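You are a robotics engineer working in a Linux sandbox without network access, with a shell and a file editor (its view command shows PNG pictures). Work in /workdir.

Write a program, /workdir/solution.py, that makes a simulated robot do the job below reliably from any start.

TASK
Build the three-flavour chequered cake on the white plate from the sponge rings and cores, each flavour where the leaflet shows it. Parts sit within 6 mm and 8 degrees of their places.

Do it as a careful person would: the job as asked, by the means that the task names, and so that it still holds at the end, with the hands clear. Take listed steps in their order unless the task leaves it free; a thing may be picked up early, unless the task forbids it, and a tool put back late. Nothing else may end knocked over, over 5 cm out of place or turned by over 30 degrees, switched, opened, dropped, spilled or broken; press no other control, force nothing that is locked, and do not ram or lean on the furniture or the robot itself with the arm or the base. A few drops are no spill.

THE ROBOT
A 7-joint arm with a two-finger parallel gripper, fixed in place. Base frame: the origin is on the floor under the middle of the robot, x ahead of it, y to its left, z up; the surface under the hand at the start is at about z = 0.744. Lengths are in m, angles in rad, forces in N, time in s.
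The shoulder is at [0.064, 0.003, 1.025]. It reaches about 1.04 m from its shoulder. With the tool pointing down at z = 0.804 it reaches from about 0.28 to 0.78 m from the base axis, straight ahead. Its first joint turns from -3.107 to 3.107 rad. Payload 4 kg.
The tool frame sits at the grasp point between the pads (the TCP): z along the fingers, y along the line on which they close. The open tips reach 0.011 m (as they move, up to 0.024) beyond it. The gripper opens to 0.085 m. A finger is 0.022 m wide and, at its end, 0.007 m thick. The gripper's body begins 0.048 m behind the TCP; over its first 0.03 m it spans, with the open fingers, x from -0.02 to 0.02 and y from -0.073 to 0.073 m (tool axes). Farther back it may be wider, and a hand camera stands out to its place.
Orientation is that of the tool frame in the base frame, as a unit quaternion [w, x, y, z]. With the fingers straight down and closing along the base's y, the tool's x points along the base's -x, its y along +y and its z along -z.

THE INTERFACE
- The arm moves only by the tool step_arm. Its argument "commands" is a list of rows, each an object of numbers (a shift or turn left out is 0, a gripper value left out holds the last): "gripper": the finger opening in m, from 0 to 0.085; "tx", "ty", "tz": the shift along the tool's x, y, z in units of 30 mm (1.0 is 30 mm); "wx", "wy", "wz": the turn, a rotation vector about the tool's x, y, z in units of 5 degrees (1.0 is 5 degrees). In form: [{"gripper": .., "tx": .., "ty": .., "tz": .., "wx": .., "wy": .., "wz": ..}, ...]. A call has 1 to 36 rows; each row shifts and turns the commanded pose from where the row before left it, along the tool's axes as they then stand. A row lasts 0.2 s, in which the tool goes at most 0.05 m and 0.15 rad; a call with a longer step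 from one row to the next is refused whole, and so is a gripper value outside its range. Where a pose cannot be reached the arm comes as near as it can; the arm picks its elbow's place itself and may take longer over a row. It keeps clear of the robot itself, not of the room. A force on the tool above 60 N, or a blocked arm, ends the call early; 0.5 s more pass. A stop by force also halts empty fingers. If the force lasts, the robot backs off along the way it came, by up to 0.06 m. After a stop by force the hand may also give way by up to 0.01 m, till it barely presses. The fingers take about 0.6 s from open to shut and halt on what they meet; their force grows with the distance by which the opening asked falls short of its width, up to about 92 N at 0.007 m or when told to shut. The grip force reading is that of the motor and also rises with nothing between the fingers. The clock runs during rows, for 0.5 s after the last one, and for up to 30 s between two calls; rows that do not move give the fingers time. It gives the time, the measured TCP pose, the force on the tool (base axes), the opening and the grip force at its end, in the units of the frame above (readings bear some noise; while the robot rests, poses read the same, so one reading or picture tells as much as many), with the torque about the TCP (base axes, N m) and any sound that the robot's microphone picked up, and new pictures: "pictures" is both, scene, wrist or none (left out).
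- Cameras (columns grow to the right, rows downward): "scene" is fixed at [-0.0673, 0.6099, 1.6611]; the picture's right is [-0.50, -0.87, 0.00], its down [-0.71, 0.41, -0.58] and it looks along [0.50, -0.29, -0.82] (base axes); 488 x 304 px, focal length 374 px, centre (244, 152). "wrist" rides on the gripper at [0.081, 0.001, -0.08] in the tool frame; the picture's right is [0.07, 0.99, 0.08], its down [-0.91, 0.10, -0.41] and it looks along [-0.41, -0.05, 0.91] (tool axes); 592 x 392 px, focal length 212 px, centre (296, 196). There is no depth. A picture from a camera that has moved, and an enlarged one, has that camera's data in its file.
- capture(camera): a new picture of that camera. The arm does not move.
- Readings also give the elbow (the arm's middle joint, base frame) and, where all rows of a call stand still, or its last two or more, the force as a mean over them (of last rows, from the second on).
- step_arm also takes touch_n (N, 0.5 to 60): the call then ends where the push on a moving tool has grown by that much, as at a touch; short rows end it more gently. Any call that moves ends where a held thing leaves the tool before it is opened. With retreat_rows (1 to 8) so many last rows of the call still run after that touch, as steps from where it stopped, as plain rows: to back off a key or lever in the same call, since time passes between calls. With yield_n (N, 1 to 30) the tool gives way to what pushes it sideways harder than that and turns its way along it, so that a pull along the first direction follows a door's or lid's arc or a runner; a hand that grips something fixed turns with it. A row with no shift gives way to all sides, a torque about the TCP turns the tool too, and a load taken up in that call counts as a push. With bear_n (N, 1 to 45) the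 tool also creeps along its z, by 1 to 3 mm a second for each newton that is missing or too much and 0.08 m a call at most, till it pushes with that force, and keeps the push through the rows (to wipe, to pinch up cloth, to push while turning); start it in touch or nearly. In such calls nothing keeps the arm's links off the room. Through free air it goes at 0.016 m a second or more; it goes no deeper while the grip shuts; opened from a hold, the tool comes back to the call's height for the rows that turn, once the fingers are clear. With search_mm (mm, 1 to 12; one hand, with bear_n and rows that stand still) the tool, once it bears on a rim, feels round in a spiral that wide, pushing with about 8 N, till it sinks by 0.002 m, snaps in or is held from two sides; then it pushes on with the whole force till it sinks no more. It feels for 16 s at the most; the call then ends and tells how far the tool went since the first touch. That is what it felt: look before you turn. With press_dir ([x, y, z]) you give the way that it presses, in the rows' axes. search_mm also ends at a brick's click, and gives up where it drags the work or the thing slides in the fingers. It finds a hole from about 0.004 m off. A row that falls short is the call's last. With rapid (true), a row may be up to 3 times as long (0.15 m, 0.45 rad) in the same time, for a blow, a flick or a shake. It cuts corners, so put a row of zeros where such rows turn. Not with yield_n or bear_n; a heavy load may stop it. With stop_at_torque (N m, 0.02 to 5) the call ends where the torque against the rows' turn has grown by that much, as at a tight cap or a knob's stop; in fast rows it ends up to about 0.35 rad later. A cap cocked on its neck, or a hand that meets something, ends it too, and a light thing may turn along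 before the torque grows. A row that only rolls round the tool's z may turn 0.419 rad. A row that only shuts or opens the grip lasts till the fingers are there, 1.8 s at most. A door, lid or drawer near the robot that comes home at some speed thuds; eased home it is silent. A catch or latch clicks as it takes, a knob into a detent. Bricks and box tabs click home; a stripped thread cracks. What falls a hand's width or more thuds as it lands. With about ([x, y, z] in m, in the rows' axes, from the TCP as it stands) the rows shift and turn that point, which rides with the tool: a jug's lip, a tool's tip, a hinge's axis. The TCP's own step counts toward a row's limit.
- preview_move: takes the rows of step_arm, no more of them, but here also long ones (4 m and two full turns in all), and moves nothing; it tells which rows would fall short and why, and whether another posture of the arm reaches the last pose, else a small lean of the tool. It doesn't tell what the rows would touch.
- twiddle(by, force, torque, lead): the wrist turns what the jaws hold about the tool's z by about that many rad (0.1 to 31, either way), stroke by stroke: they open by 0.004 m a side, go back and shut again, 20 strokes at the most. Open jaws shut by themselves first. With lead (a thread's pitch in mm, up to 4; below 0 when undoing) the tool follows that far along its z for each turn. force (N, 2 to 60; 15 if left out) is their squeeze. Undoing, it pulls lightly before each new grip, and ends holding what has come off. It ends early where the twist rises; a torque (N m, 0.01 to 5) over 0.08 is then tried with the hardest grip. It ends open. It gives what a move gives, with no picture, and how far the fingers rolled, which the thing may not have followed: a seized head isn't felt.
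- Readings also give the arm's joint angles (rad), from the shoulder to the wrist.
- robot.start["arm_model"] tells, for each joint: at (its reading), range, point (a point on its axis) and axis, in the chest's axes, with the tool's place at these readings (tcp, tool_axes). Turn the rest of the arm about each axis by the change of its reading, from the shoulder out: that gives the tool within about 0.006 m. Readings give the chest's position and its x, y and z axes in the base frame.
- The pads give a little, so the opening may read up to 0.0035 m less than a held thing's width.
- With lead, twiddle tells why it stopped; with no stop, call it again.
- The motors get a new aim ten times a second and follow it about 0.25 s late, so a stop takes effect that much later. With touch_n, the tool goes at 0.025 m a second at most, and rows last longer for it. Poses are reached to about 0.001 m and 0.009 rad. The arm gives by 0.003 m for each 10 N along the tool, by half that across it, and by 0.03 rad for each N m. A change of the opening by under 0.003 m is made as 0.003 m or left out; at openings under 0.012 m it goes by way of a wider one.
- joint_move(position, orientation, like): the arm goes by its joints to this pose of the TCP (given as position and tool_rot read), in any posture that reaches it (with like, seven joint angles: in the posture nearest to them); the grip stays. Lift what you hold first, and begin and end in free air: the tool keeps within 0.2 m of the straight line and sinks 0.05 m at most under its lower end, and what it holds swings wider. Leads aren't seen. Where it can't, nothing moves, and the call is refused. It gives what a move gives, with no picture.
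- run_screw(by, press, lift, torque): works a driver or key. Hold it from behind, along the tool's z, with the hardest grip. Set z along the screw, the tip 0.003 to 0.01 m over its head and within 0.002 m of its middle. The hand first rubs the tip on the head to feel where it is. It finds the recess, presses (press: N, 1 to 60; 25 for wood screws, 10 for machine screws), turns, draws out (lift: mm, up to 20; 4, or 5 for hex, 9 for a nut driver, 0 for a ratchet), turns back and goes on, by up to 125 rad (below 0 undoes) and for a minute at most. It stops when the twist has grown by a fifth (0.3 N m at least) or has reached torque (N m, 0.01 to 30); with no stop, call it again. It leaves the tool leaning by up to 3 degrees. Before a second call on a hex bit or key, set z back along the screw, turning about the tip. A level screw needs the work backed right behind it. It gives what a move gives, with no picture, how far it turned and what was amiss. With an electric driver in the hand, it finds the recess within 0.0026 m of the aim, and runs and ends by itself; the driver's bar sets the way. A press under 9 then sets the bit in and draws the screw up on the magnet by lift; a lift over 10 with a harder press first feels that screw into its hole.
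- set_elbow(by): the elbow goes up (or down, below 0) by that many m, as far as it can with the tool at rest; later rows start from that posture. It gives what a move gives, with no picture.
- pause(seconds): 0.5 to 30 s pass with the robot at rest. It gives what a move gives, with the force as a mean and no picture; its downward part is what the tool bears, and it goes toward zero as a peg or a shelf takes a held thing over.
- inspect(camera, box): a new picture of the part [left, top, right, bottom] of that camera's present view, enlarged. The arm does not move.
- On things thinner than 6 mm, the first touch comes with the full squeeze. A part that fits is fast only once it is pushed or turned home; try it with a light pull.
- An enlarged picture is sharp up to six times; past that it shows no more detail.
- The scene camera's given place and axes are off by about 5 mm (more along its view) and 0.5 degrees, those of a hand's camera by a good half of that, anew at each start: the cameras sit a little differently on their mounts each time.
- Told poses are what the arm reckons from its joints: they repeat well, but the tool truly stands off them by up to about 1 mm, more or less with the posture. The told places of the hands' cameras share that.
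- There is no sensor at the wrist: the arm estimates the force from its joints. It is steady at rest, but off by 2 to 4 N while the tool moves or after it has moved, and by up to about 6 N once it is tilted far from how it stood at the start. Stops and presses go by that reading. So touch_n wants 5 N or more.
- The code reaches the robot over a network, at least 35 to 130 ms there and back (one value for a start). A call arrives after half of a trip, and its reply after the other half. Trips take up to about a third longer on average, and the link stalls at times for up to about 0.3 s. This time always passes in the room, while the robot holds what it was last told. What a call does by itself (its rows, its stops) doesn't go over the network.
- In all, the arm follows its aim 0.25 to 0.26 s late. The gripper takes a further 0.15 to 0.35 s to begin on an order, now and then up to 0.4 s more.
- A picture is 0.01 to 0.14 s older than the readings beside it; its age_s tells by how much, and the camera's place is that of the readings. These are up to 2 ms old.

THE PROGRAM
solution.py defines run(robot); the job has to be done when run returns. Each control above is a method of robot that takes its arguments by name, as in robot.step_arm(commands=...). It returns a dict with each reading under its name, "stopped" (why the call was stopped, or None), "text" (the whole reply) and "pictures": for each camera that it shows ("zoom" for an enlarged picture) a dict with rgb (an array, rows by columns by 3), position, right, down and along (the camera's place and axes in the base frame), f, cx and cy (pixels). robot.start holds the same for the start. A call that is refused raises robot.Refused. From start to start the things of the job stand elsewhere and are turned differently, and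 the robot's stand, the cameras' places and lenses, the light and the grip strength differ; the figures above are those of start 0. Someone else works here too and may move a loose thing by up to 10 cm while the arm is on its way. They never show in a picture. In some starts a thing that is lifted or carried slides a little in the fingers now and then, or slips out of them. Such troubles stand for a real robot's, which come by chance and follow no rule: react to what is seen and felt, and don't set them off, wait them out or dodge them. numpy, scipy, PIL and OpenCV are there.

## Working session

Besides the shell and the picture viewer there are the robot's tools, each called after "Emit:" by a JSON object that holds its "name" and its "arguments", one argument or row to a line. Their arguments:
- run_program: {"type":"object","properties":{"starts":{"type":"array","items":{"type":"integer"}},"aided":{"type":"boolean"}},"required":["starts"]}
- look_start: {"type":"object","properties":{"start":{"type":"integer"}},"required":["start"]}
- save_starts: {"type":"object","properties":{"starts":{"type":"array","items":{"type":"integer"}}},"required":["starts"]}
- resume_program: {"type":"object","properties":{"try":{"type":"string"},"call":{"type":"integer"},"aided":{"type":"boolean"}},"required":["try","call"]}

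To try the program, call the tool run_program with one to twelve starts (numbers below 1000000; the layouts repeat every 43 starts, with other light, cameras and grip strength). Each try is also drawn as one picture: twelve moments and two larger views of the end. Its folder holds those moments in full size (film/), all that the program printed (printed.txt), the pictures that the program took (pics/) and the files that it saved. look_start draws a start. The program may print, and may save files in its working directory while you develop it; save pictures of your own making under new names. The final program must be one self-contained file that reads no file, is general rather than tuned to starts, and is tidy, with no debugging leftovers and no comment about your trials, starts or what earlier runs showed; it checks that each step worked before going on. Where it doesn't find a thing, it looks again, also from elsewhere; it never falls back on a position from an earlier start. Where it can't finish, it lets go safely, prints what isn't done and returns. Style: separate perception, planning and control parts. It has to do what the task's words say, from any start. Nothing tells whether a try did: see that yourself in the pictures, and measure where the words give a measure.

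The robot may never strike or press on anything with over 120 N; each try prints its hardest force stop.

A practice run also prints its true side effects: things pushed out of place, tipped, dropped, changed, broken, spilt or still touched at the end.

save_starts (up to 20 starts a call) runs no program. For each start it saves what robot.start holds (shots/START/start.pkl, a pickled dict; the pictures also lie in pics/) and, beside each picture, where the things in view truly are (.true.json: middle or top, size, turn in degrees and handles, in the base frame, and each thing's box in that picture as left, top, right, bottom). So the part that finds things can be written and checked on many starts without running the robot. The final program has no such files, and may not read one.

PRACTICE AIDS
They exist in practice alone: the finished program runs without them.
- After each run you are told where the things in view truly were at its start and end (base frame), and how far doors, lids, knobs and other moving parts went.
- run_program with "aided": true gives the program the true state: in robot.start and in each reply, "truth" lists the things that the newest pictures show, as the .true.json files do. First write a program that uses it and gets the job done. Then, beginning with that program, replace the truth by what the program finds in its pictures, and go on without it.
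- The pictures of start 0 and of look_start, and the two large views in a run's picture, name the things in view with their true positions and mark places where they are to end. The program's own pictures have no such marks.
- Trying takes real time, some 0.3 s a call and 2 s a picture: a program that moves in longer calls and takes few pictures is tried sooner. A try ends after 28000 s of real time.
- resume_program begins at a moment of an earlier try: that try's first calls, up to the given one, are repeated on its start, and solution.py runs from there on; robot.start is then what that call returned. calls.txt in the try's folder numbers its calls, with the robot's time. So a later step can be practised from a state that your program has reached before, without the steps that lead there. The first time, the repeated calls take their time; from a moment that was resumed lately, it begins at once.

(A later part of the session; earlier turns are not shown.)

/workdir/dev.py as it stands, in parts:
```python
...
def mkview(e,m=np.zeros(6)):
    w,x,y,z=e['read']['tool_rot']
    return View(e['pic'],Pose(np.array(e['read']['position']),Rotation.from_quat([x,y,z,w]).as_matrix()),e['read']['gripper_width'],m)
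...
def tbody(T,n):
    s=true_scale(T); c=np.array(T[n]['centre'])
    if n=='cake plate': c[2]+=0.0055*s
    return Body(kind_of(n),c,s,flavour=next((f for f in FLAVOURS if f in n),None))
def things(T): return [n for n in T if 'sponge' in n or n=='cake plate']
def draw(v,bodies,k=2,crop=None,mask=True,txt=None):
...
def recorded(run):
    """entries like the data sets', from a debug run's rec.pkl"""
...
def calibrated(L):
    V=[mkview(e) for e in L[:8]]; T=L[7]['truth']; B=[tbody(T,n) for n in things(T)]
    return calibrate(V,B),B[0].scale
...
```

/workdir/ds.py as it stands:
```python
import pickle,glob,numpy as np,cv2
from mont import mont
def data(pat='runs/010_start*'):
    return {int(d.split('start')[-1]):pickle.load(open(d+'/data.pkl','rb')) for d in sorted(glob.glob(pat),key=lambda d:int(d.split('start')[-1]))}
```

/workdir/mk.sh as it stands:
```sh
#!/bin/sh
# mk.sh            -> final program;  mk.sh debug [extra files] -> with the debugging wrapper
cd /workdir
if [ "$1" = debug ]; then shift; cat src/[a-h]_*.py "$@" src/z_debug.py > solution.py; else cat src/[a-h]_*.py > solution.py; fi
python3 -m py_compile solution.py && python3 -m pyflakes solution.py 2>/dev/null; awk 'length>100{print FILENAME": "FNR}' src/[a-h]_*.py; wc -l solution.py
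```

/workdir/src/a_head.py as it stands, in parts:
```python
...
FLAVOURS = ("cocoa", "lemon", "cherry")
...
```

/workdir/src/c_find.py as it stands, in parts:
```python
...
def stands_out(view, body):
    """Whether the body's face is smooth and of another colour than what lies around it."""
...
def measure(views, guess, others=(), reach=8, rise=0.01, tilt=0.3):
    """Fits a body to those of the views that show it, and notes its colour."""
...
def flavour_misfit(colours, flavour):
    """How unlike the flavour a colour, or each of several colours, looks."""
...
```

View /workdir/runs/026_start607/film.png

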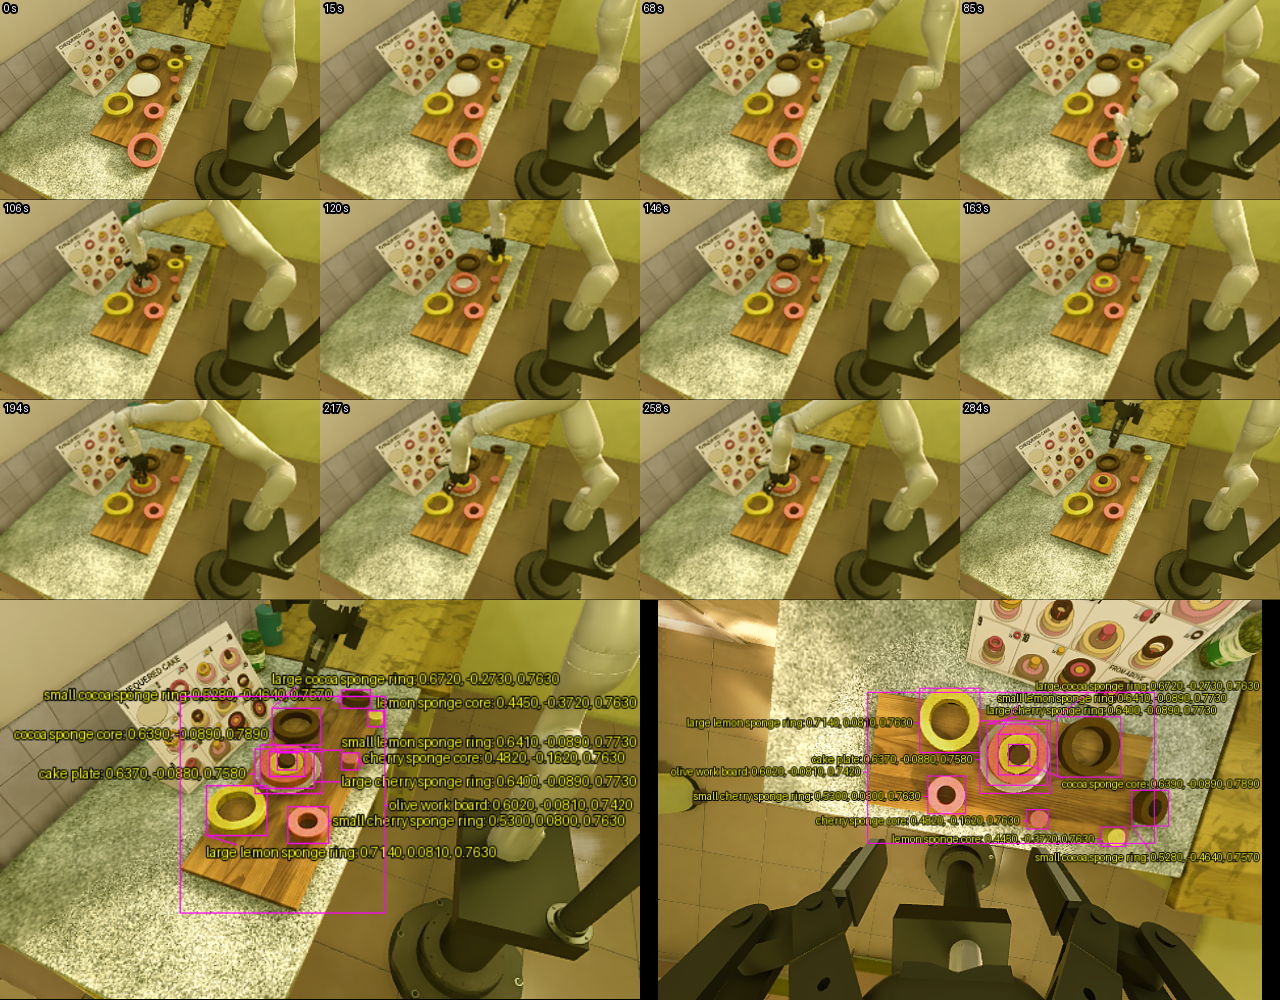

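View /workdir/runs/026_start739/film.png

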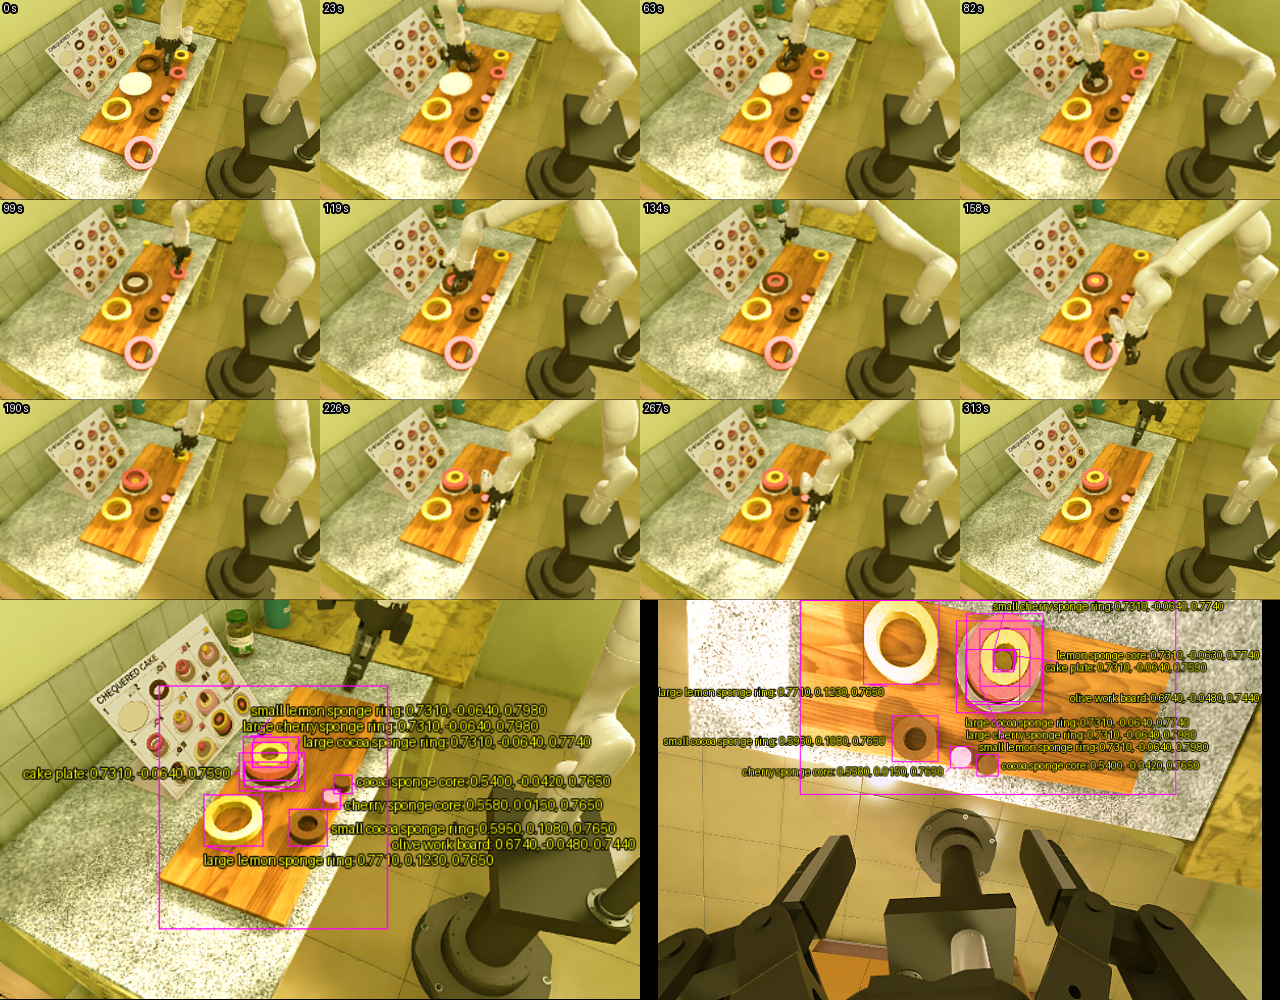

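```bash
cd /workdir && cat src/z_debug.py; cat dev.py; cat tr.py; cat sb.sh; cat mkf.sh; cat runs/026_start739/pics/004_wrist.json 2>/dev/null | head -30; ./mk.sh debug
```

```text
# ---- debugging wrapper (not part of the final program) ----
import pickle as _pickle, time as _time, traceback as _tb
np.set_printoptions(suppress=True, linewidth=200)
_T = {}; _REC = []; _SUM = []; _NOW = [0]; _T0 = _time.time()
def _small(r):
    return dict(r, pictures={k: dict(p, rgb=cv2.imencode('.jpg', p['rgb'][..., ::-1], [cv2.IMWRITE_JPEG_QUALITY, 98, cv2.IMWRITE_JPEG_SAMPLING_FACTOR, cv2.IMWRITE_JPEG_SAMPLING_FACTOR_444])[1]) for k, p in (r.get('pictures') or {}).items()})
class _Spy:
    def __init__(s, robot):
        s.r = robot; s.start = robot.start; s.Refused = robot.Refused; _REC.append(('start', {}, _small(robot.start)))
    def __getattr__(s, n):
        def f(**kw):
            r = getattr(s.r, n)(**kw); _REC.append((n, kw, _small(r)))
            if n == 'capture': _T.update({t['name']: t for t in r.get('truth', [])}); print('   pic', len(_REC) - 1)
            else:
                _NOW[0] = r['time']
                print('  ', n, len(kw.get('commands', [])), r['time'], r['position'], 'w', r['gripper_width'], r['finger_force'], 'F', r['wrist_force'], 'q', np.round(r['joint angles'], 1), r['stopped'] or '')
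            return r
        return f
def _tn(b): return 'cake plate' if b.kind == 'plate' else f'{b.flavour} sponge core' if b.kind == 'core' else f'{b.kind.split()[0]} {b.flavour} sponge ring'
def _err(b):
    t = _T.get(_tn(b))
    if not t: return '%s %s sup %.2f tilt %.0f' % (_tn(b), b.centre.round(4), b.support, np.degrees(b.tilt))
    c = np.array(t['centre']) + UP * 0.0055 * (b.kind == 'plate')
    return '%s err %s sup %.2f tilt %.0f/%d' % (_tn(b), ((b.centre - c) * 1e3).round(1), b.support, np.degrees(b.tilt), t['tilt'])
def _wrap(owner, n, after=None):
    g = owner[n] if isinstance(owner, dict) else getattr(owner, n)
    def f(*a, **k):
        if owner is Job: print('>', n, [x for x in a if isinstance(x, tuple) and isinstance(x[0], str)])
        t = _time.process_time(); r = g(*a, **k)
        if after: print('<', n, '%.1fs' % (_time.process_time() - t), after(r, *a))
        return r
    if isinstance(owner, dict): owner[n] = f
    else: setattr(owner, n, f)
def _axes(r, part, *a):
    if r is None: return None
    lean, tw = lean_and_twist(Pose(part.centre, r)); p = np.degrees(np.arccos(min(1, abs(r[:, 2] @ part.axis))))
    if p > 12 or part.tilt > 0.05: _SUM.append('%s t%.0f p%.0f' % (part.kind[:2], np.degrees(part.tilt), p))
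    return '%s lean %.0f twist %.0f pitch %.0f' % (_err(part), np.degrees(np.linalg.norm(lean)), np.degrees(tw), p)
_wrap(Job, 'survey', lambda r, j: 'scale %.4f\n  ' % j.scene.plate.scale + '\n  '.join(map(_err, j.scene.bodies())))
_wrap(Job, 'read_leaflet', lambda r, j: (j.scene.sheet.match, [f for _, f in j.recipe]))
_wrap(Job, 'check_hold', lambda r, j, v: _err(j.held.carried(v.tool)) + ' in hand %s' % (j.held.centre * 1e3).round(1))
_wrap(Job, 'look_over_board', lambda r, j: '\n  '.join(map(_err, j.scene.bodies())))
for _n in ('fetch', 'search', 'deliver', 'set_down', 'press_home', 'put', 'back_off', 'grasp', 'centre_layer'): _wrap(Job, _n)
_wrap(Job, 'check_seat', lambda r, j: r)
_wrap(globals(), 'plan_grasp', _axes)
_wrap(globals(), 'find_stack', lambda r, *a: None if r is None else (r * 1e3).round(1))
_wrap(globals(), 'find_at_seat', lambda r, v, seat, st: r and _err(r) + ' off seat %s' % ((r.centre - seat.centre) * 1e3).round(1))
_CALLS = []
def _keep(n):
    g = globals()[n]
    def f(views, *a):
        r = g(views, *a); _CALLS.append((n, [(v.tag, v.eye, v.axes) for v in (views if isinstance(views, list) else [views])], _pickle.loads(_pickle.dumps([[vars(b) for b in (x if isinstance(x, list) else [x])] for x in a])))); return r
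    globals()[n] = f
_keep('find_at_seat'); _keep('keeps_its_place')
_wrap(globals(), 'keeps_its_place', lambda r, *a: r)
_wrap(Job, 'look_at_cake', lambda r, j, n: 'layer off %s plate %s' % ((j.scene.layer_offset * 1e3).round(1), _err(j.scene.plate)))
_look = Arm.look
def _lk(s): v = _look(s); v.tag = len(_REC) - 1; return v
Arm.look = _lk
_init = Setback.__init__
def _sb(s, m): _init(s, m); print('!!', m); _SUM.append('!%.0f %s' % (_NOW[0], m.replace('the commanded pose is now the measured one', '')[:70]))
Setback.__init__ = _sb
_wrap(Job, 'report', lambda r, j: _SUM.append(r[:40] + ' ' + ','.join(f[:2] for _, f in j.recipe or [])))
_run = run
def run(robot):
    try: _run(_Spy(robot))
    except Exception: _SUM.append(_tb.format_exc()[-900:])
    _pickle.dump(_REC, open('rec.pkl', 'wb')); _pickle.dump(_CALLS, open('calls.pkl', 'wb'))
    if 'cake plate' in _T:
        p = _T['cake plate']; h = 0.025 * p['size'][0] / 0.172; S = [t for n, t in _T.items() if 'sponge' in n]
        d = np.array([np.subtract(t['centre'], p['centre']) for t in S]); z = (d[:, 2] - 0.002) % h - h / 2
        _SUM.append('TRUE xy<=%.1f z<=%.1f tilt<=%d' % (np.hypot(*d[:, :2].T).max() * 1e3, abs(z).max() * 1e3, max(t['tilt'] for t in S)))
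    print(' ' * 2400); print('SUM %.0fs cpu %.0f real %.0f' % (_NOW[0], _time.process_time(), _time.time() - _T0), ' | '.join(_SUM))
import glob,sys,time
for f in sorted(glob.glob('/workdir/src/[a-h]_*.py')): exec(compile(open(f).read(),f,'exec'))
from ds import data
from mont import mont
np.set_printoptions(suppress=True,linewidth=200)
def mkview(e,m=np.zeros(6)):
    w,x,y,z=e['read']['tool_rot']
    return View(e['pic'],Pose(np.array(e['read']['position']),Rotation.from_quat([x,y,z,w]).as_matrix()),e['read']['gripper_width'],m)
def kind_of(n): return 'plate' if 'plate' in n else 'core' if 'core' in n else n.split()[0]+' ring'
def true_scale(T): return np.mean([t['size'][0]/0.138 for n,t in T.items() if n.startswith('large')][:1]+[T['cake plate']['size'][0]/0.172])
def tbody(T,n):
    s=true_scale(T); c=np.array(T[n]['centre'])
    if n=='cake plate': c[2]+=0.0055*s
    return Body(kind_of(n),c,s,flavour=next((f for f in FLAVOURS if f in n),None))
def things(T): return [n for n in T if 'sponge' in n or n=='cake plate']
def draw(v,bodies,k=2,crop=None,mask=True,txt=None):
    im=v.rgb[:,:,::-1].astype('u1').copy(); im=cv2.resize(im,None,fx=k,fy=k,interpolation=cv2.INTER_CUBIC)
    if mask:
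        cs,_=cv2.findContours(cv2.resize(v.clear,None,fx=k,fy=k,interpolation=0),cv2.RETR_LIST,1); cv2.drawContours(im,cs,-1,(255,255,0),1)
    for b in bodies:
        P=(v.project(outline(b,v.eye)[0])+.5)*k-.5
        for p in P: cv2.circle(im,tuple(np.clip(p*8,-1e5,1e5).round().astype(int)),int(4*k**.5),(255,0,0),-1,cv2.LINE_AA,3)
        cv2.putText(im,'%s %.2f %d'%((b.flavour or '')[:2],b.support,np.degrees(b.tilt)),tuple(np.clip(P.min(0),-1e4,1e4).astype(int)),0,0.4,(255,255,255),1)
    if crop is not None:
        c,h=crop; im=cv2.getRectSubPix(im,(int(2*h*k),int(2*h*k)),tuple(float(x) for x in (v.project(c)*k).round()+.5))
    if txt: cv2.putText(im,txt,(3,12),0,0.45,(0,255,255),1)
    return im
import pickle
def recorded(run):
    """entries like the data sets', from a debug run's rec.pkl"""
    L=[]; T={}
    for i,(n,kw,r) in enumerate(pickle.load(open(run+'/rec.pkl','rb'))):
        if n=='capture':
            p=r['pictures']['wrist']; p['rgb']=cv2.imdecode(p['rgb'],1)[...,::-1].copy()
            T=T|{t['name']:t for t in r.get('truth',[])}; L.append(dict(tag=i,pic=r['pictures']['wrist'],truth=T,read=read))
        else: read=r
    return L
def calibrated(L):
    V=[mkview(e) for e in L[:8]]; T=L[7]['truth']; B=[tbody(T,n) for n in things(T)]
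    return calibrate(V,B),B[0].scale
def contrast(view,body):
    face, around = face_pixels(view, body), face_pixels(view, body, (1.4, 1.7))
    if min(len(face), len(around)) < 30: return None
    inside, outside = (np.median(colours_at(view, pixels), axis=0) + 12 for pixels in (face, around))
    grain = np.hypot(*((colours_at(view, face + step) - colours_at(view, face - step)).sum(1) for step in np.eye(2)))
    ratio = np.log(inside / outside)
    return np.round([np.median(grain)/inside.sum(), ratio.std(), ratio.mean()],3)

def tname(b): return 'cake plate' if b.kind == 'plate' else f'{b.flavour} sponge core' if b.kind == 'core' else f'{b.kind.split()[0]} {b.flavour} sponge ring'
def kept(pat,name):
    for d in sorted(glob.glob(pat),key=lambda d:int(d.split('start')[-1])):
        D={e['tag']:e for e in recorded(d)}
        for n,vs,args in pickle.load(open(d+'/calls.pkl','rb')):
            if n!=name: continue
            V=[]
            for tag,eye,axes in vs:
                v=mkview(D[tag]); v.eye,v.axes,v.tag=eye,axes,tag; V.append(v)
            yield d[5:],V,[[Body(**b) for b in a] for a in args],D[vs[-1][0]]['truth']
class Done(Exception): pass
class Replay:
    """plays a run's recorded replies back, up to call `last`"""
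    class Refused(Exception): pass
    def __init__(s,run,last):
        s.R=pickle.load(open(run+'/rec.pkl','rb')); s.i=0; s.last=last; s.start=s.R[0][2]; s.T={}
    def __getattr__(s,n):
        def f(**kw):
            s.i+=1
            if s.i>s.last or s.R[s.i][0]!=n: raise Done((s.i,n))
            r=s.R[s.i][2]; s.T.update({t['name']:t for t in r.get('truth',[])})
            if n=='capture': p=r['pictures']['wrist']; p['rgb']=cv2.imdecode(p['rgb'],1)[...,::-1].copy()
            return r
        return f
def replay(run,last):
    rb=Replay(run,last); job=Job(rb)
    try: job.build()
    except Done as e: print('stopped at',e)
    return job,rb.T
import pickle,sys,numpy as np
R=pickle.load(open(sys.argv[1]+'/rec.pkl','rb')); T={}
for i,(n,kw,r) in enumerate(R):
    for t in r.get('truth',[]):
        o=T.get(t['name']); T[t['name']]=t
        if o and (o['centre']!=t['centre'] or o['tilt']!=t['tilt']) and int(sys.argv[2])<=i<=int((sys.argv[3:] or [9999])[0]): print(i,t['name'],t['centre'],t['tilt'])
#!/bin/sh
# sb.sh run before after : log round each setback, compactly
grep -n -B$2 -A$3 '^!!' $1/printed.txt | grep -v -E '^[0-9]+.(> check_hold|Looking)' | sed -e 's/ q \[[^]]*\]//' -e 's/the commanded pose is now the measured one//' -e 's/   step_arm/ s/' -e 's/ sponge//' | cut -c1-170
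#!/bin/sh
# mkf.sh SEED COUNT "MENU" : debug build with injected faults
cd /workdir
printf '\nSEED, COUNT, MENU = %s, %s, %s\n' "$1" "$2" "$3" > /tmp/menu.py
./mk.sh debug /tmp/menu.py src/y_faults.py
{"position": [0.5709, 0.0492, 1.2484], "right": [-0.0027, -0.998, 0.064], "down": [-0.977, 0.0163, 0.2128], "along": [-0.2135, -0.062, -0.9749], "f": 218.2, "cx": 296.0, "cy": 196.0, "age_s": 0.095}1805 solution.py
```

Emit:
{"name": "run_program", "arguments": {
  "starts": [607,739,563],
  "aided": true
}}

```text
start 607: the program ran to its end; ended at 374 s after 235 calls; force stops 0; side effects: none; picture: runs/027_start607/film.png
truly, at the start (base frame, m): cake plate middle [0.637, -0.088, 0.758], turned -97.0 degrees; large cherry sponge ring middle [0.509, 0.279, 0.759], turned -154.0 degrees; small lemon sponge ring middle [0.508, -0.294, 0.763], turned 36.0 degrees; cocoa sponge core middle [0.445, -0.045, 0.756], turned -149.0 degrees; large lemon sponge ring middle [0.714, 0.081, 0.763], turned 171.0 degrees; small cocoa sponge ring middle [0.528, -0.464, 0.757], turned -21.0 degrees; cherry sponge core middle [0.482, -0.162, 0.763], turned 55.0 degrees; large cocoa sponge ring middle [0.672, -0.273, 0.763], turned 179.0 degrees; small cherry sponge ring middle [0.53, 0.08, 0.763], turned -102.0 degrees; lemon sponge core middle [0.445, -0.372, 0.763], turned -54.0 degrees; olive work board middle [0.602, -0.081, 0.742], turned -95.0 degrees
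truly, at the end (base frame, m): cake plate middle [0.637, -0.088, 0.758], turned -97.0 degrees; large cherry sponge ring middle [0.637, -0.088, 0.773], turned 175.0 degrees; large lemon sponge ring middle [0.636, -0.088, 0.799], turned 155.0 degrees; large cocoa sponge ring middle [0.636, -0.088, 0.826], turned -166.0 degrees; small cherry sponge ring middle [0.637, -0.088, 0.826], turned -120.0 degrees; lemon sponge core middle [0.636, -0.088, 0.826], turned -21.0 degrees; olive work board middle [0.602, -0.081, 0.742], turned -95.0 degrees
                                                                                                                                                                                                                                                                                                                                                                                                                                                                                                                                                                                                                                                                                                                                                                                                                                                                                                                                                                                                                                                                                                                                                                                                                                                                                                                                                                                                                                                                                                                                                                                                                                                                                                                                                                                                                                                                                                                         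                                                                                                                                                                                                                                                                                                                                                                                                                                                                                                                                
SUM 374s cpu 39 real 370 la t10 p5 | co t31 p15 | sm t14 p5 | The cake is built. ch,le,co,le,co,ch,co,ch,le | TRUE xy<=1.0 z<=0.5 tilt<=0

start 739: the program ran to its end; ended at 321 s after 200 calls; force stops 0; side effects: none; picture: runs/027_start739/film.png
truly, at the start (base frame, m): cake plate middle [0.731, -0.064, 0.759], turned -85.0 degrees; large cocoa sponge ring middle [0.704, -0.231, 0.765], turned -16.0 degrees; small cherry sponge ring middle [0.526, -0.18, 0.765], turned 133.0 degrees; lemon sponge core middle [0.76, -0.412, 0.765], turned 110.0 degrees; large cherry sponge ring middle [0.601, 0.312, 0.763], turned 37.0 degrees; small lemon sponge ring middle [0.532, -0.333, 0.765], turned -37.0 degrees; cocoa sponge core middle [0.54, -0.042, 0.765], turned 60.0 degrees; large lemon sponge ring middle [0.771, 0.123, 0.765], turned -100.0 degrees; small cocoa sponge ring middle [0.595, 0.108, 0.765], turned -119.0 degrees; cherry sponge core middle [0.558, 0.015, 0.765], turned -26.0 degrees; olive work board middle [0.674, -0.048, 0.744], turned -100.0 degrees
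truly, at the end (base frame, m): cake plate middle [0.731, -0.064, 0.759], turned -85.0 degrees; large cocoa sponge ring middle [0.73, -0.064, 0.774], turned -2.0 degrees; lemon sponge core middle [0.73, -0.063, 0.774], turned 134.0 degrees; large cherry sponge ring middle [0.73, -0.063, 0.798], turned -48.0 degrees; small lemon sponge ring middle [0.73, -0.063, 0.798], turned -7.0 degrees; cocoa sponge core middle [0.54, -0.042, 0.765], turned 60.0 degrees; large lemon sponge ring middle [0.771, 0.123, 0.765], turned -100.0 degrees; small cocoa sponge ring middle [0.6, 0.111, 0.765], turned -119.0 degrees; cherry sponge core middle [0.558, 0.015, 0.765], turned -26.0 degrees; olive work board middle [0.674, -0.048, 0.744], turned -100.0 degrees
                                                                                                                                                                                                                                                                                                                                                                                                                                                                                                                                                                                                                                                                                                                                                                                                                                                                                                                                                                                                                                                                                                                                                                                                                                                                                                                                                                                                                                                                                                                                                                                                                                                                                                          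                                                                                                                                                                                                                                    
SUM 321s cpu 32 real 298 co t0 p20 | la t13 p5 | co t14 p15 | !234 the cocoa core is not in the fingers | !242 the fingers can't get at the cocoa core | !250 the fingers can't get at the cocoa core | !258 the fingers can't get at the cocoa core | !271 the fingers can't get at the cocoa core | !279 the fingers can't get at the cocoa core | !286 the fingers can't get at the cocoa core | !294 the fingers can't get at the cocoa core | !307 the fingers can't get at the cocoa core | !315 the fingers can't get at the cocoa core | Not done: the cake lacks the cocoa core, co,ch,le,ch,le,co,le,co,ch | TRUE xy<=218.6 z<=8.4 tilt<=0

start 563: the program ran to its end; ended at 396 s after 247 calls; force stops 0; side effects: none; picture: runs/027_start563/film.png
truly, at the start (base frame, m): cake plate middle [0.559, -0.12, 0.754], turned -97.0 degrees; large lemon sponge ring middle [0.541, 0.221, 0.759], turned 23.0 degrees; small cherry sponge ring middle [0.426, 0.039, 0.759], turned -162.0 degrees; cocoa sponge core middle [0.458, -0.054, 0.759], turned -96.0 degrees; large cherry sponge ring middle [0.576, -0.279, 0.759], turned 132.0 degrees; small cocoa sponge ring middle [0.417, -0.438, 0.759], turned -155.0 degrees; lemon sponge core middle [0.594, -0.515, 0.742], turned 164.0 degrees; large cocoa sponge ring middle [0.635, 0.067, 0.759], turned -87.0 degrees; small lemon sponge ring middle [0.392, -0.224, 0.759], turned -113.0 degrees; cherry sponge core middle [0.421, -0.139, 0.759], turned -88.0 degrees; olive work board middle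 [0.535, -0.106, 0.739], turned -104.0 degrees
truly, at the end (base frame, m): cake plate middle [0.559, -0.12, 0.754], turned -97.0 degrees; large lemon sponge ring middle [0.558, -0.12, 0.768], turned -15.0 degrees; large cherry sponge ring middle [0.558, -0.119, 0.791], turned 148.0 degrees; large cocoa sponge ring middle [0.559, -0.121, 0.815], turned -107.0 degrees; small lemon sponge ring middle [0.559, -0.121, 0.815], turned -92.0 degrees; cherry sponge core middle [0.56, -0.121, 0.815], turned -85.0 degrees; olive work board middle [0.535, -0.106, 0.739], turned -104.0 degrees
                                                                                                                                                                                                                                                                                                                                                                                                                                                                                                                                                                                                                                                                                                                                                                                                                                                                                                                                                                                                                                                                                                                                                                                                                                                                                                                                                                                                                                                                                                                                                                                                                                                                                                                                                                                                                                                                             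                                                                                                                                                                                                                                                                                                                                                                                                                                                                                                                                                                                                                 
SUM 396s cpu 27 real 386 The cake is built. le,ch,co,ch,co,le,co,le,ch | TRUE xy<=1.4 z<=0.5 tilt<=0
```

```bash
cd /workdir; grep -A11 '^< survey' runs/027_start739/printed.txt | cut -c1-150; ./sb.sh runs/027_start739 16 0 | head -40; ./sb.sh runs/027_start563 10 3 | head; grep -n "find_stack\|look_over" runs/027_start563/printed.txt | head -30
```

```text
< survey 8.2s scale 0.9861
  cake plate err [-0.2  0.1  1.3] sup 0.98 tilt 0/0
  large cocoa sponge ring err [-0.4 -0.2 -0.3] sup 0.88 tilt 0/0
  large lemon sponge ring err [-0.2 -0.5  0.2] sup 0.88 tilt 0/0
  large cherry sponge ring err [-0.7 -0.4  0.4] sup 0.83 tilt 13/13
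  small cocoa sponge ring err [-0.2  0.3 -0.3] sup 0.74 tilt 1/0
  small lemon sponge ring err [-0.4 -0.4 -0.3] sup 0.88 tilt 0/0
  small cherry sponge ring err [-0.2 -0.3 -0.4] sup 0.77 tilt 0/0
  cocoa sponge core err [ 54.8 151.4  19.9] sup 0.56 tilt 6/0
  lemon sponge core err [ 0.1  0.2 -0.2] sup 0.88 tilt 1/0
  cherry sponge core err [-18.3 -56.9  -0.4] sup 0.73 tilt 4/0
> read_leaflet []
235- s 9 219.9 [0.542, 0.0275, 0.8871] w 0.0851 0.1 F [1.1, -2.3, -0.7] 
236-   pic 139
237- s 7 221.9 [0.5143, 0.1648, 0.8872] w 0.0851 0.1 F [1.1, -2.4, -2.3] 
238-   pic 141
239-< plan_grasp 0.3s cocoa core err [ 55.1 149.9   8. ] sup 0.65 tilt 14/0 lean 1 twist -60 pitch 15
240- s 13 226.7 [0.594, 0.1081, 0.8324] w 0.0544 0.1 F [-0.8, -0.4, -0.3] 
241-   pic 143
242-> grasp []
243- s 3 227.9 [0.5938, 0.1069, 0.8293] w 0.0544 0.2 F [0.3, -0.2, -0.5] 
244- s 9 230.2 [0.5937, 0.1081, 0.7965] w 0.0544 0.3 F [0.4, -1.4, 1.0] 
245- s 1 231.4 [0.5942, 0.1074, 0.7977] w 0.0425 0.4 F [0.3, -1.6, 1.8] 
246-   pause 0 232.4 [0.5942, 0.1074, 0.7977] w 0.0425 0.4 F [0.3, -1.7, 1.9] 
247- s 6 234.2 [0.5934, 0.1071, 0.8456] w 0.0425 0.0 F [0.2, -1.9, -2.5] 
248-   pic 149
250-< keeps_its_place 0.0s False
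251:!! the cocoa core is not in the fingers
253-> back_off []
254- s 7 236.3 [0.593, 0.107, 0.8958] w 0.0425 0.1 F [0.1, -1.1, -3.1] 
255-> fetch [('core', 'cocoa')]
256- s 15 239.9 [0.502, 0.1411, 0.8756] w 0.0851 0.0 F [-0.3, -1.4, -1.1] 
257-   pic 152
258- s 7 241.9 [0.5633, 0.0141, 0.8748] w 0.0851 0.0 F [-1.5, -1.2, -1.0] 
259-   pic 154
260-< plan_grasp 0.3s None
261:!! the fingers can't get at the cocoa core
263-> back_off []
264- s 7 245.5 [0.5635, 0.0141, 0.9247] w 0.0851 0.0 F [0.5, -0.5, -4.4] 
265-> fetch [('core', 'cocoa')]
266- s 9 247.8 [0.5264, 0.0435, 0.874] w 0.0851 0.2 F [0.5, 1.2, 0.8] 
267-   pic 157
268- s 7 249.8 [0.5336, 0.1838, 0.8746] w 0.0851 0.0 F [-0.4, -0.3, -1.7] 
269-   pic 159
270-< plan_grasp 0.3s None
271:!! the fingers can't get at the cocoa core
273-> back_off []
274- s 7 253.4 [0.5333, 0.1837, 0.9253] w 0.0851 0.1 F [0.6, 0.0, -2.0] 
275-> fetch [('core', 'cocoa')]
276- s 11 256.1 [0.5019, 0.1199, 0.8742] w 0.0851 0.0 F [-0.6, -1.1, -0.5] 
277-   pic 162
278- s 7 258.1 [0.593, 0.0121, 0.874] w 0.0851 0.1 F [-0.5, -0.2, -2.0] 
59:< find_stack 0.0s [ 0.6  0.2 -0. ]
72:< find_stack 0.0s [ 0.1  0.4 -0. ]
98:< find_stack 0.0s [ 0.3 -0.4 -0. ]
111:< find_stack 0.0s [-0.4  0.1  0. ]
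139:< find_stack 0.0s [ 0.1 -0.1 -0. ]
152:< find_stack 0.0s [-0.1 -0.1 -0. ]
178:< find_stack 0.2s None
179:> look_over_board []
192:< find_stack 0.0s [-0.1 -0.5  0. ]
193:< look_over_board 0.3s cake plate err [ 0.1 -0.9  1.8] sup 0.99 tilt 0/0
206:< find_stack 0.3s None
207:> look_over_board []
220:< find_stack 0.0s [0.1 0.5 0. ]
221:< look_over_board 0.3s cake plate err [ 0.2 -0.4  1.8] sup 0.99 tilt 0/0
234:< find_stack 0.2s [-0.7  0.8  0. ]
247:< find_stack 0.0s [ 0.6 -0.7 -0. ]
273:< find_stack 0.0s [ 0.1 -0.3  0. ]
286:< find_stack 0.0s [-0.6  0.9  0. ]
314:< find_stack 0.0s [ 0.9 -0.1  0. ]
327:< find_stack 0.0s [-0.6  0.3  0. ]
353:< find_stack 0.0s [0.1 0.1 0. ]
366:< find_stack 0.1s [ 0.4  0.2 -0. ]
392:< find_stack 0.0s [ 0.5 -0.3 -0. ]
405:< find_stack 0.1s [-0.7  0.5 -0. ]
433:< find_stack 0.0s [ 0.4 -0.5  0. ]
446:< find_stack 0.1s [-0.3 -0.1  0. ]
```

```bash
cd /workdir; export OMP_NUM_THREADS=1 OPENBLAS_NUM_THREADS=1; cat mont.py; cat > t1.py <<'E'
from dev import *
L=recorded('runs/027_start739'); m,s=calibrated(L); T=L[7]['truth']
V=[mkview(e,m) for e in L[:4]]
for n in things(T):
    if 'plate' in n: continue
    b=measure(V,tbody(T,n))
    hsv=cv2.cvtColor(np.float32(b.colour).reshape(1,1,3)/255,cv2.COLOR_RGB2HSV).ravel()
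    print(n,'%.2f'%b.support,b.colour.round(),hsv.round(2),[round(float(flavour_misfit(b.colour,f)),1) for f in FLAVOURS],[bool(stands_out(v,b)) for v in V])
cv2.imwrite('/tmp/a.png',np.vstack([np.hstack([draw(v,[],k=1,mask=False) for v in V[i:i+2]]) for i in (0,2)]))
E
python3 t1.py
```

```text
import sys,cv2,numpy as np
def mont(files,out,cols=2,scale=1.0,label=True):
    ims=[cv2.imread(f) if isinstance(f,str) else f for f in files]
    h=max(i.shape[0] for i in ims); w=max(i.shape[1] for i in ims)
    o=[]
    for f,i in zip(files,ims):
        c=np.zeros((h,w,3),np.uint8); c[:i.shape[0],:i.shape[1]]=i
        c=cv2.resize(c,None,fx=scale,fy=scale,interpolation=cv2.INTER_CUBIC if scale>1 else cv2.INTER_AREA)
        if label and isinstance(f,str): cv2.putText(c,'/'.join(f.split('/')[-3::2]),(3,12),0,0.4,(255,255,0),1)
        o.append(c)
    while len(o)%cols: o.append(o[0]*0)
    cv2.imwrite(out,np.vstack([np.hstack(o[i:i+cols]) for i in range(0,len(o),cols)]))
if __name__=='__main__': mont(sys.argv[4:],sys.argv[1],int(sys.argv[2]),float(sys.argv[3]))
large cocoa sponge ring 0.87 [133.  87.  23.] [35.1   0.83  0.52] [0.8, 17.0, 17.1] [True, True, True, True]
small cherry sponge ring 0.78 [254. 142. 129.] [6.31 0.49 0.99] [30.4, 41.1, 0.6] [True, True, True, True]
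lemon sponge core 0.87 [254. 242. 122.] [54.54  0.52  1.  ] [23.4, 0.6, 27.3] [True, False, True, True]
large cherry sponge ring 0.83 [254. 215. 233.] [331.84   0.15   1.  ] [93.7, 128.3, 16.7] [True, True, False, True]
small lemon sponge ring 0.88 [253. 236. 110.] [52.81  0.57  0.99] [21.9, 0.4, 25.3] [True, True, True, True]
cocoa sponge core 0.72 [181. 113.  45.] [30.07  0.75  0.71] [5.6, 11.2, 7.3] [True, True, True, True]
large lemon sponge ring 0.88 [254. 247. 188.] [53.18  0.26  1.  ] [22.3, 0.5, 25.8] [True, True, True, True]
small cocoa sponge ring 0.73 [192. 120.  45.] [30.69  0.76  0.75] [6.8, 9.7, 7.0] [True, True, True, True]
cherry sponge core 0.80 [254. 215. 236.] [328.11   0.15   1.  ] [103.4, 140.6, 20.2] [True, True, True, True]
```

View /tmp/a.png

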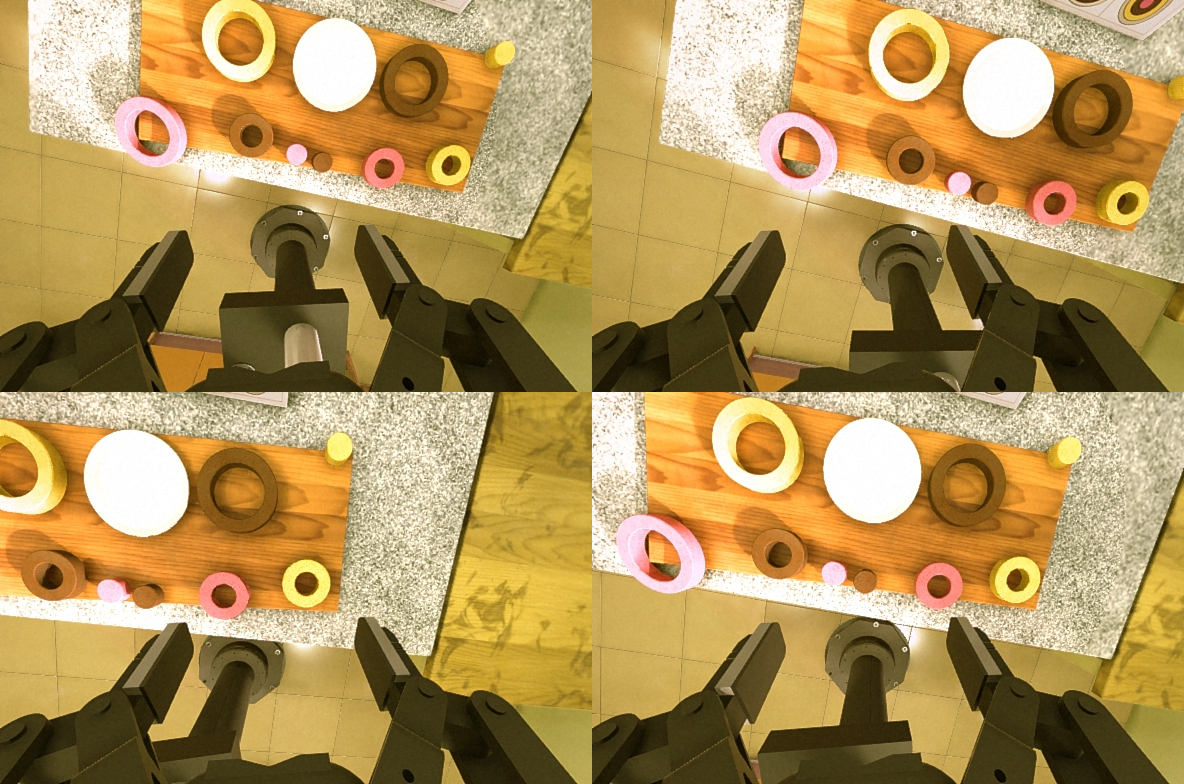

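```bash
cd /workdir && ls shots | tr '\n' ' '; ls shots/$(ls shots | head -1) shots/$(ls shots | head -1)/pics; cat ds.py; df -h . | tail -1; python3 - <<'E'
import random
random.seed(5)
S=[43*random.randrange(25,20000)+i%30 for i in range(160)]
for i in range(0,160,20): print(S[i:i+20])
E
```

```text
0 1 10 11 12 13 14 15 16 17 18 19 2 20 21 22 23 24 25 26 27 28 29 3 4 5 6 7 8 9 shots/0:
pics
start.pkl

shots/0/pics:
000_scene.json
000_scene.png
000_scene.true.json
000_wrist.json
000_wrist.png
000_wrist.true.json
import pickle,glob,numpy as np,cv2
from mont import mont
def data(pat='runs/010_start*'):
    return {int(d.split('start')[-1]):pickle.load(open(d+'/data.pkl','rb')) for d in sorted(glob.glob(pat),key=lambda d:int(d.split('start')[-1]))}
/dev/vda        252G  6.7G   75G   9% /
[360985, 506240, 747901, 41928, 657130, 351960, 74138, 222059, 160570, 524910, 661995, 348483, 537555, 767219, 144752, 809748, 352401, 19539, 306436, 576176]
[394889, 257634, 549820, 225945, 102450, 196621, 627869, 179595, 187422, 3598, 8557, 296185, 304657, 234740, 235644, 408677, 442992, 281313, 760850, 289614]
[257021, 278479, 541038, 422058, 31447, 509995, 585676, 234926, 206375, 372786, 92857, 468678, 425679, 850864, 826957, 5830, 840848, 477198, 94112, 437812]
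[501767, 432323, 678456, 445999, 261401, 679104, 666893, 249235, 81364, 362026, 33292, 505003, 570708, 26544, 774702, 591222, 517048, 531368, 816201, 13865]
[639129, 66929, 256001, 277975, 168799, 347809, 652336, 486314, 723202, 500979, 740374, 354579, 653215, 153298, 832054, 518585, 417923, 52682, 611124, 129525]
[294818, 481181, 723745, 512014, 209897, 480067, 389510, 769201, 130824, 441328, 447435, 432472, 251142, 111264, 210853, 436905, 682737, 228658, 69473, 115140]
[847401, 752802, 572977, 45884, 335490, 837946, 485519, 353596, 643116, 595344, 206238, 79561, 47183, 696527, 471939, 292802, 185045, 795818, 188143, 584174]
[151337, 238929, 613374, 526644, 211369, 83875, 593770, 416482, 200021, 639568, 239596, 736849, 640100, 688863, 448709, 676051, 387178, 411130, 663412, 570017]
```

Emit:
{"name": "save_starts", "arguments": {
  "starts": [360985,506240,747901,41928,657130,351960,74138,222059,160570,524910,661995,348483,537555,767219,144752,809748,352401,19539,306436,576176]
}}

```text
shots/360985: start.pkl, pics/000_scene.true.json, pics/000_wrist.true.json
shots/506240: start.pkl, pics/000_scene.true.json, pics/000_wrist.true.json
shots/747901: start.pkl, pics/000_scene.true.json, pics/000_wrist.true.json
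shots/41928: start.pkl, pics/000_scene.true.json, pics/000_wrist.true.json
shots/657130: start.pkl, pics/000_scene.true.json, pics/000_wrist.true.json
shots/351960: start.pkl, pics/000_scene.true.json, pics/000_wrist.true.json
shots/74138: start.pkl, pics/000_scene.true.json, pics/000_wrist.true.json
shots/222059: start.pkl, pics/000_scene.true.json, pics/000_wrist.true.json
shots/160570: start.pkl, pics/000_scene.true.json, pics/000_wrist.true.json
shots/524910: start.pkl, pics/000_scene.true.json, pics/000_wrist.true.json
shots/661995: start.pkl, pics/000_scene.true.json, pics/000_wrist.true.json
shots/348483: start.pkl, pics/000_scene.true.json, pics/000_wrist.true.json
shots/537555: start.pkl, pics/000_scene.true.json, pics/000_wrist.true.json
shots/767219: start.pkl, pics/000_scene.true.json, pics/000_wrist.true.json
shots/144752: start.pkl, pics/000_scene.true.json, pics/000_wrist.true.json
shots/809748: start.pkl, pics/000_scene.true.json, pics/000_wrist.true.json
start 352401: the simulator could not run this start; take another
shots/19539: start.pkl, pics/000_scene.true.json, pics/000_wrist.true.json
shots/306436: start.pkl, pics/000_scene.true.json, pics/000_wrist.true.json
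shots/576176: start.pkl, pics/000_scene.true.json, pics/000_wrist.true.json
```

```bash
cd /workdir && head -c 700 shots/0/pics/000_wrist.true.json
```

```text
{"time_s": 0.0, "things": [{"name": "cake plate", "centre": [0.555, 0.298, 0.768], "size": [0.167, 0.167, 0.014], "yaw": -67.0, "tilt": 0, "foot_top_z": [0.761, 0.775], "box": [412, 171, 506, 246]}, {"name": "large cocoa sponge ring", "centre": [0.512, 0.462, 0.773], "size": [0.134, 0.134, 0.024], "yaw": -126.0, "tilt": 0, "foot_top_z": [0.761, 0.785], "box": [510, 164, 592, 234]}, {"name": "small lemon sponge ring", "centre": [0.35, 0.498, 0.773], "size": [0.088, 0.086, 0.024], "yaw": -166.0, "tilt": 0, "foot_top_z": [0.761, 0.785]}, {"name": "cherry sponge core", "centre": [0.338, 0.286, 0.773], "size": [0.043, 0.042, 0.024], "yaw": -62.0, "tilt": 0, "foot_top_z": [0.761, 0.785], "box": [4
```

Emit:
{"name": "save_starts", "arguments": {
  "starts": [394889,257634,549820,225945,102450,196621,627869,179595,187422,3598,8557,296185,304657,234740,235644,408677,442992,281313,760850,289614]
}}

```text
shots/394889: start.pkl, pics/000_scene.true.json, pics/000_wrist.true.json
shots/257634: start.pkl, pics/000_scene.true.json, pics/000_wrist.true.json
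shots/549820: start.pkl, pics/000_scene.true.json, pics/000_wrist.true.json
shots/225945: start.pkl, pics/000_scene.true.json, pics/000_wrist.true.json
shots/102450: start.pkl, pics/000_scene.true.json, pics/000_wrist.true.json
shots/196621: start.pkl, pics/000_scene.true.json, pics/000_wrist.true.json
shots/627869: start.pkl, pics/000_scene.true.json, pics/000_wrist.true.json
shots/179595: start.pkl, pics/000_scene.true.json, pics/000_wrist.true.json
shots/187422: start.pkl, pics/000_scene.true.json, pics/000_wrist.true.json
shots/3598: start.pkl, pics/000_scene.true.json, pics/000_wrist.true.json
shots/8557: start.pkl, pics/000_scene.true.json, pics/000_wrist.true.json
shots/296185: start.pkl, pics/000_scene.true.json, pics/000_wrist.true.json
shots/304657: start.pkl, pics/000_scene.true.json, pics/000_wrist.true.json
shots/234740: start.pkl, pics/000_scene.true.json, pics/000_wrist.true.json
shots/235644: start.pkl, pics/000_scene.true.json, pics/000_wrist.true.json
shots/408677: start.pkl, pics/000_scene.true.json, pics/000_wrist.true.json
shots/442992: start.pkl, pics/000_scene.true.json, pics/000_wrist.true.json
shots/281313: start.pkl, pics/000_scene.true.json, pics/000_wrist.true.json
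shots/760850: start.pkl, pics/000_scene.true.json, pics/000_wrist.true.json
shots/289614: start.pkl, pics/000_scene.true.json, pics/000_wrist.true.json
```

Emit:
{"name": "save_starts", "arguments": {
  "starts": [257021,278479,541038,422058,31447,509995,585676,234926,206375,372786,92857,468678,425679,850864,826957,5830,840848,477198,94112,437812]
}}

```text
shots/257021: start.pkl, pics/000_scene.true.json, pics/000_wrist.true.json
shots/278479: start.pkl, pics/000_scene.true.json, pics/000_wrist.true.json
shots/541038: start.pkl, pics/000_scene.true.json, pics/000_wrist.true.json
shots/422058: start.pkl, pics/000_scene.true.json, pics/000_wrist.true.json
shots/31447: start.pkl, pics/000_scene.true.json, pics/000_wrist.true.json
shots/509995: start.pkl, pics/000_scene.true.json, pics/000_wrist.true.json
shots/585676: start.pkl, pics/000_scene.true.json, pics/000_wrist.true.json
shots/234926: start.pkl, pics/000_scene.true.json, pics/000_wrist.true.json
shots/206375: start.pkl, pics/000_scene.true.json, pics/000_wrist.true.json
shots/372786: start.pkl, pics/000_scene.true.json, pics/000_wrist.true.json
shots/92857: start.pkl, pics/000_scene.true.json, pics/000_wrist.true.json
shots/468678: start.pkl, pics/000_scene.true.json, pics/000_wrist.true.json
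shots/425679: start.pkl, pics/000_scene.true.json, pics/000_wrist.true.json
shots/850864: start.pkl, pics/000_scene.true.json, pics/000_wrist.true.json
shots/826957: start.pkl, pics/000_scene.true.json, pics/000_wrist.true.json
shots/5830: start.pkl, pics/000_scene.true.json, pics/000_wrist.true.json
shots/840848: start.pkl, pics/000_scene.true.json, pics/000_wrist.true.json
shots/477198: start.pkl, pics/000_scene.true.json, pics/000_wrist.true.json
shots/94112: start.pkl, pics/000_scene.true.json, pics/000_wrist.true.json
shots/437812: start.pkl, pics/000_scene.true.json, pics/000_wrist.true.json
```

Emit:
{"name": "save_starts", "arguments": {
  "starts": [501767,432323,678456,445999,261401,679104,666893,249235,81364,362026,33292,505003,570708,26544,774702,591222,517048,531368,816201,13865]
}}

```text
shots/501767: start.pkl, pics/000_scene.true.json, pics/000_wrist.true.json
shots/432323: start.pkl, pics/000_scene.true.json, pics/000_wrist.true.json
shots/678456: start.pkl, pics/000_scene.true.json, pics/000_wrist.true.json
shots/445999: start.pkl, pics/000_scene.true.json, pics/000_wrist.true.json
shots/261401: start.pkl, pics/000_scene.true.json, pics/000_wrist.true.json
shots/679104: start.pkl, pics/000_scene.true.json, pics/000_wrist.true.json
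shots/666893: start.pkl, pics/000_scene.true.json, pics/000_wrist.true.json
shots/249235: start.pkl, pics/000_scene.true.json, pics/000_wrist.true.json
shots/81364: start.pkl, pics/000_scene.true.json, pics/000_wrist.true.json
shots/362026: start.pkl, pics/000_scene.true.json, pics/000_wrist.true.json
shots/33292: start.pkl, pics/000_scene.true.json, pics/000_wrist.true.json
shots/505003: start.pkl, pics/000_scene.true.json, pics/000_wrist.true.json
shots/570708: start.pkl, pics/000_scene.true.json, pics/000_wrist.true.json
shots/26544: start.pkl, pics/000_scene.true.json, pics/000_wrist.true.json
shots/774702: start.pkl, pics/000_scene.true.json, pics/000_wrist.true.json
shots/591222: start.pkl, pics/000_scene.true.json, pics/000_wrist.true.json
shots/517048: start.pkl, pics/000_scene.true.json, pics/000_wrist.true.json
shots/531368: start.pkl, pics/000_scene.true.json, pics/000_wrist.true.json
shots/816201: start.pkl, pics/000_scene.true.json, pics/000_wrist.true.json
shots/13865: start.pkl, pics/000_scene.true.json, pics/000_wrist.true.json
```

Emit:
{"name": "save_starts", "arguments": {
  "starts": [639129,66929,256001,277975,168799,347809,652336,486314,723202,500979,740374,354579,653215,153298,832054,518585,417923,52682,611124,129525]
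}}

```text
shots/639129: start.pkl, pics/000_scene.true.json, pics/000_wrist.true.json
shots/66929: start.pkl, pics/000_scene.true.json, pics/000_wrist.true.json
shots/256001: start.pkl, pics/000_scene.true.json, pics/000_wrist.true.json
shots/277975: start.pkl, pics/000_scene.true.json, pics/000_wrist.true.json
shots/168799: start.pkl, pics/000_scene.true.json, pics/000_wrist.true.json
shots/347809: start.pkl, pics/000_scene.true.json, pics/000_wrist.true.json
shots/652336: start.pkl, pics/000_scene.true.json, pics/000_wrist.true.json
shots/486314: start.pkl, pics/000_scene.true.json, pics/000_wrist.true.json
shots/723202: start.pkl, pics/000_scene.true.json, pics/000_wrist.true.json
shots/500979: start.pkl, pics/000_scene.true.json, pics/000_wrist.true.json
shots/740374: start.pkl, pics/000_scene.true.json, pics/000_wrist.true.json
shots/354579: start.pkl, pics/000_scene.true.json, pics/000_wrist.true.json
shots/653215: start.pkl, pics/000_scene.true.json, pics/000_wrist.true.json
shots/153298: start.pkl, pics/000_scene.true.json, pics/000_wrist.true.json
shots/832054: start.pkl, pics/000_scene.true.json, pics/000_wrist.true.json
shots/518585: start.pkl, pics/000_scene.true.json, pics/000_wrist.true.json
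shots/417923: start.pkl, pics/000_scene.true.json, pics/000_wrist.true.json
shots/52682: start.pkl, pics/000_scene.true.json, pics/000_wrist.true.json
shots/611124: start.pkl, pics/000_scene.true.json, pics/000_wrist.true.json
shots/129525: start.pkl, pics/000_scene.true.json, pics/000_wrist.true.json
```

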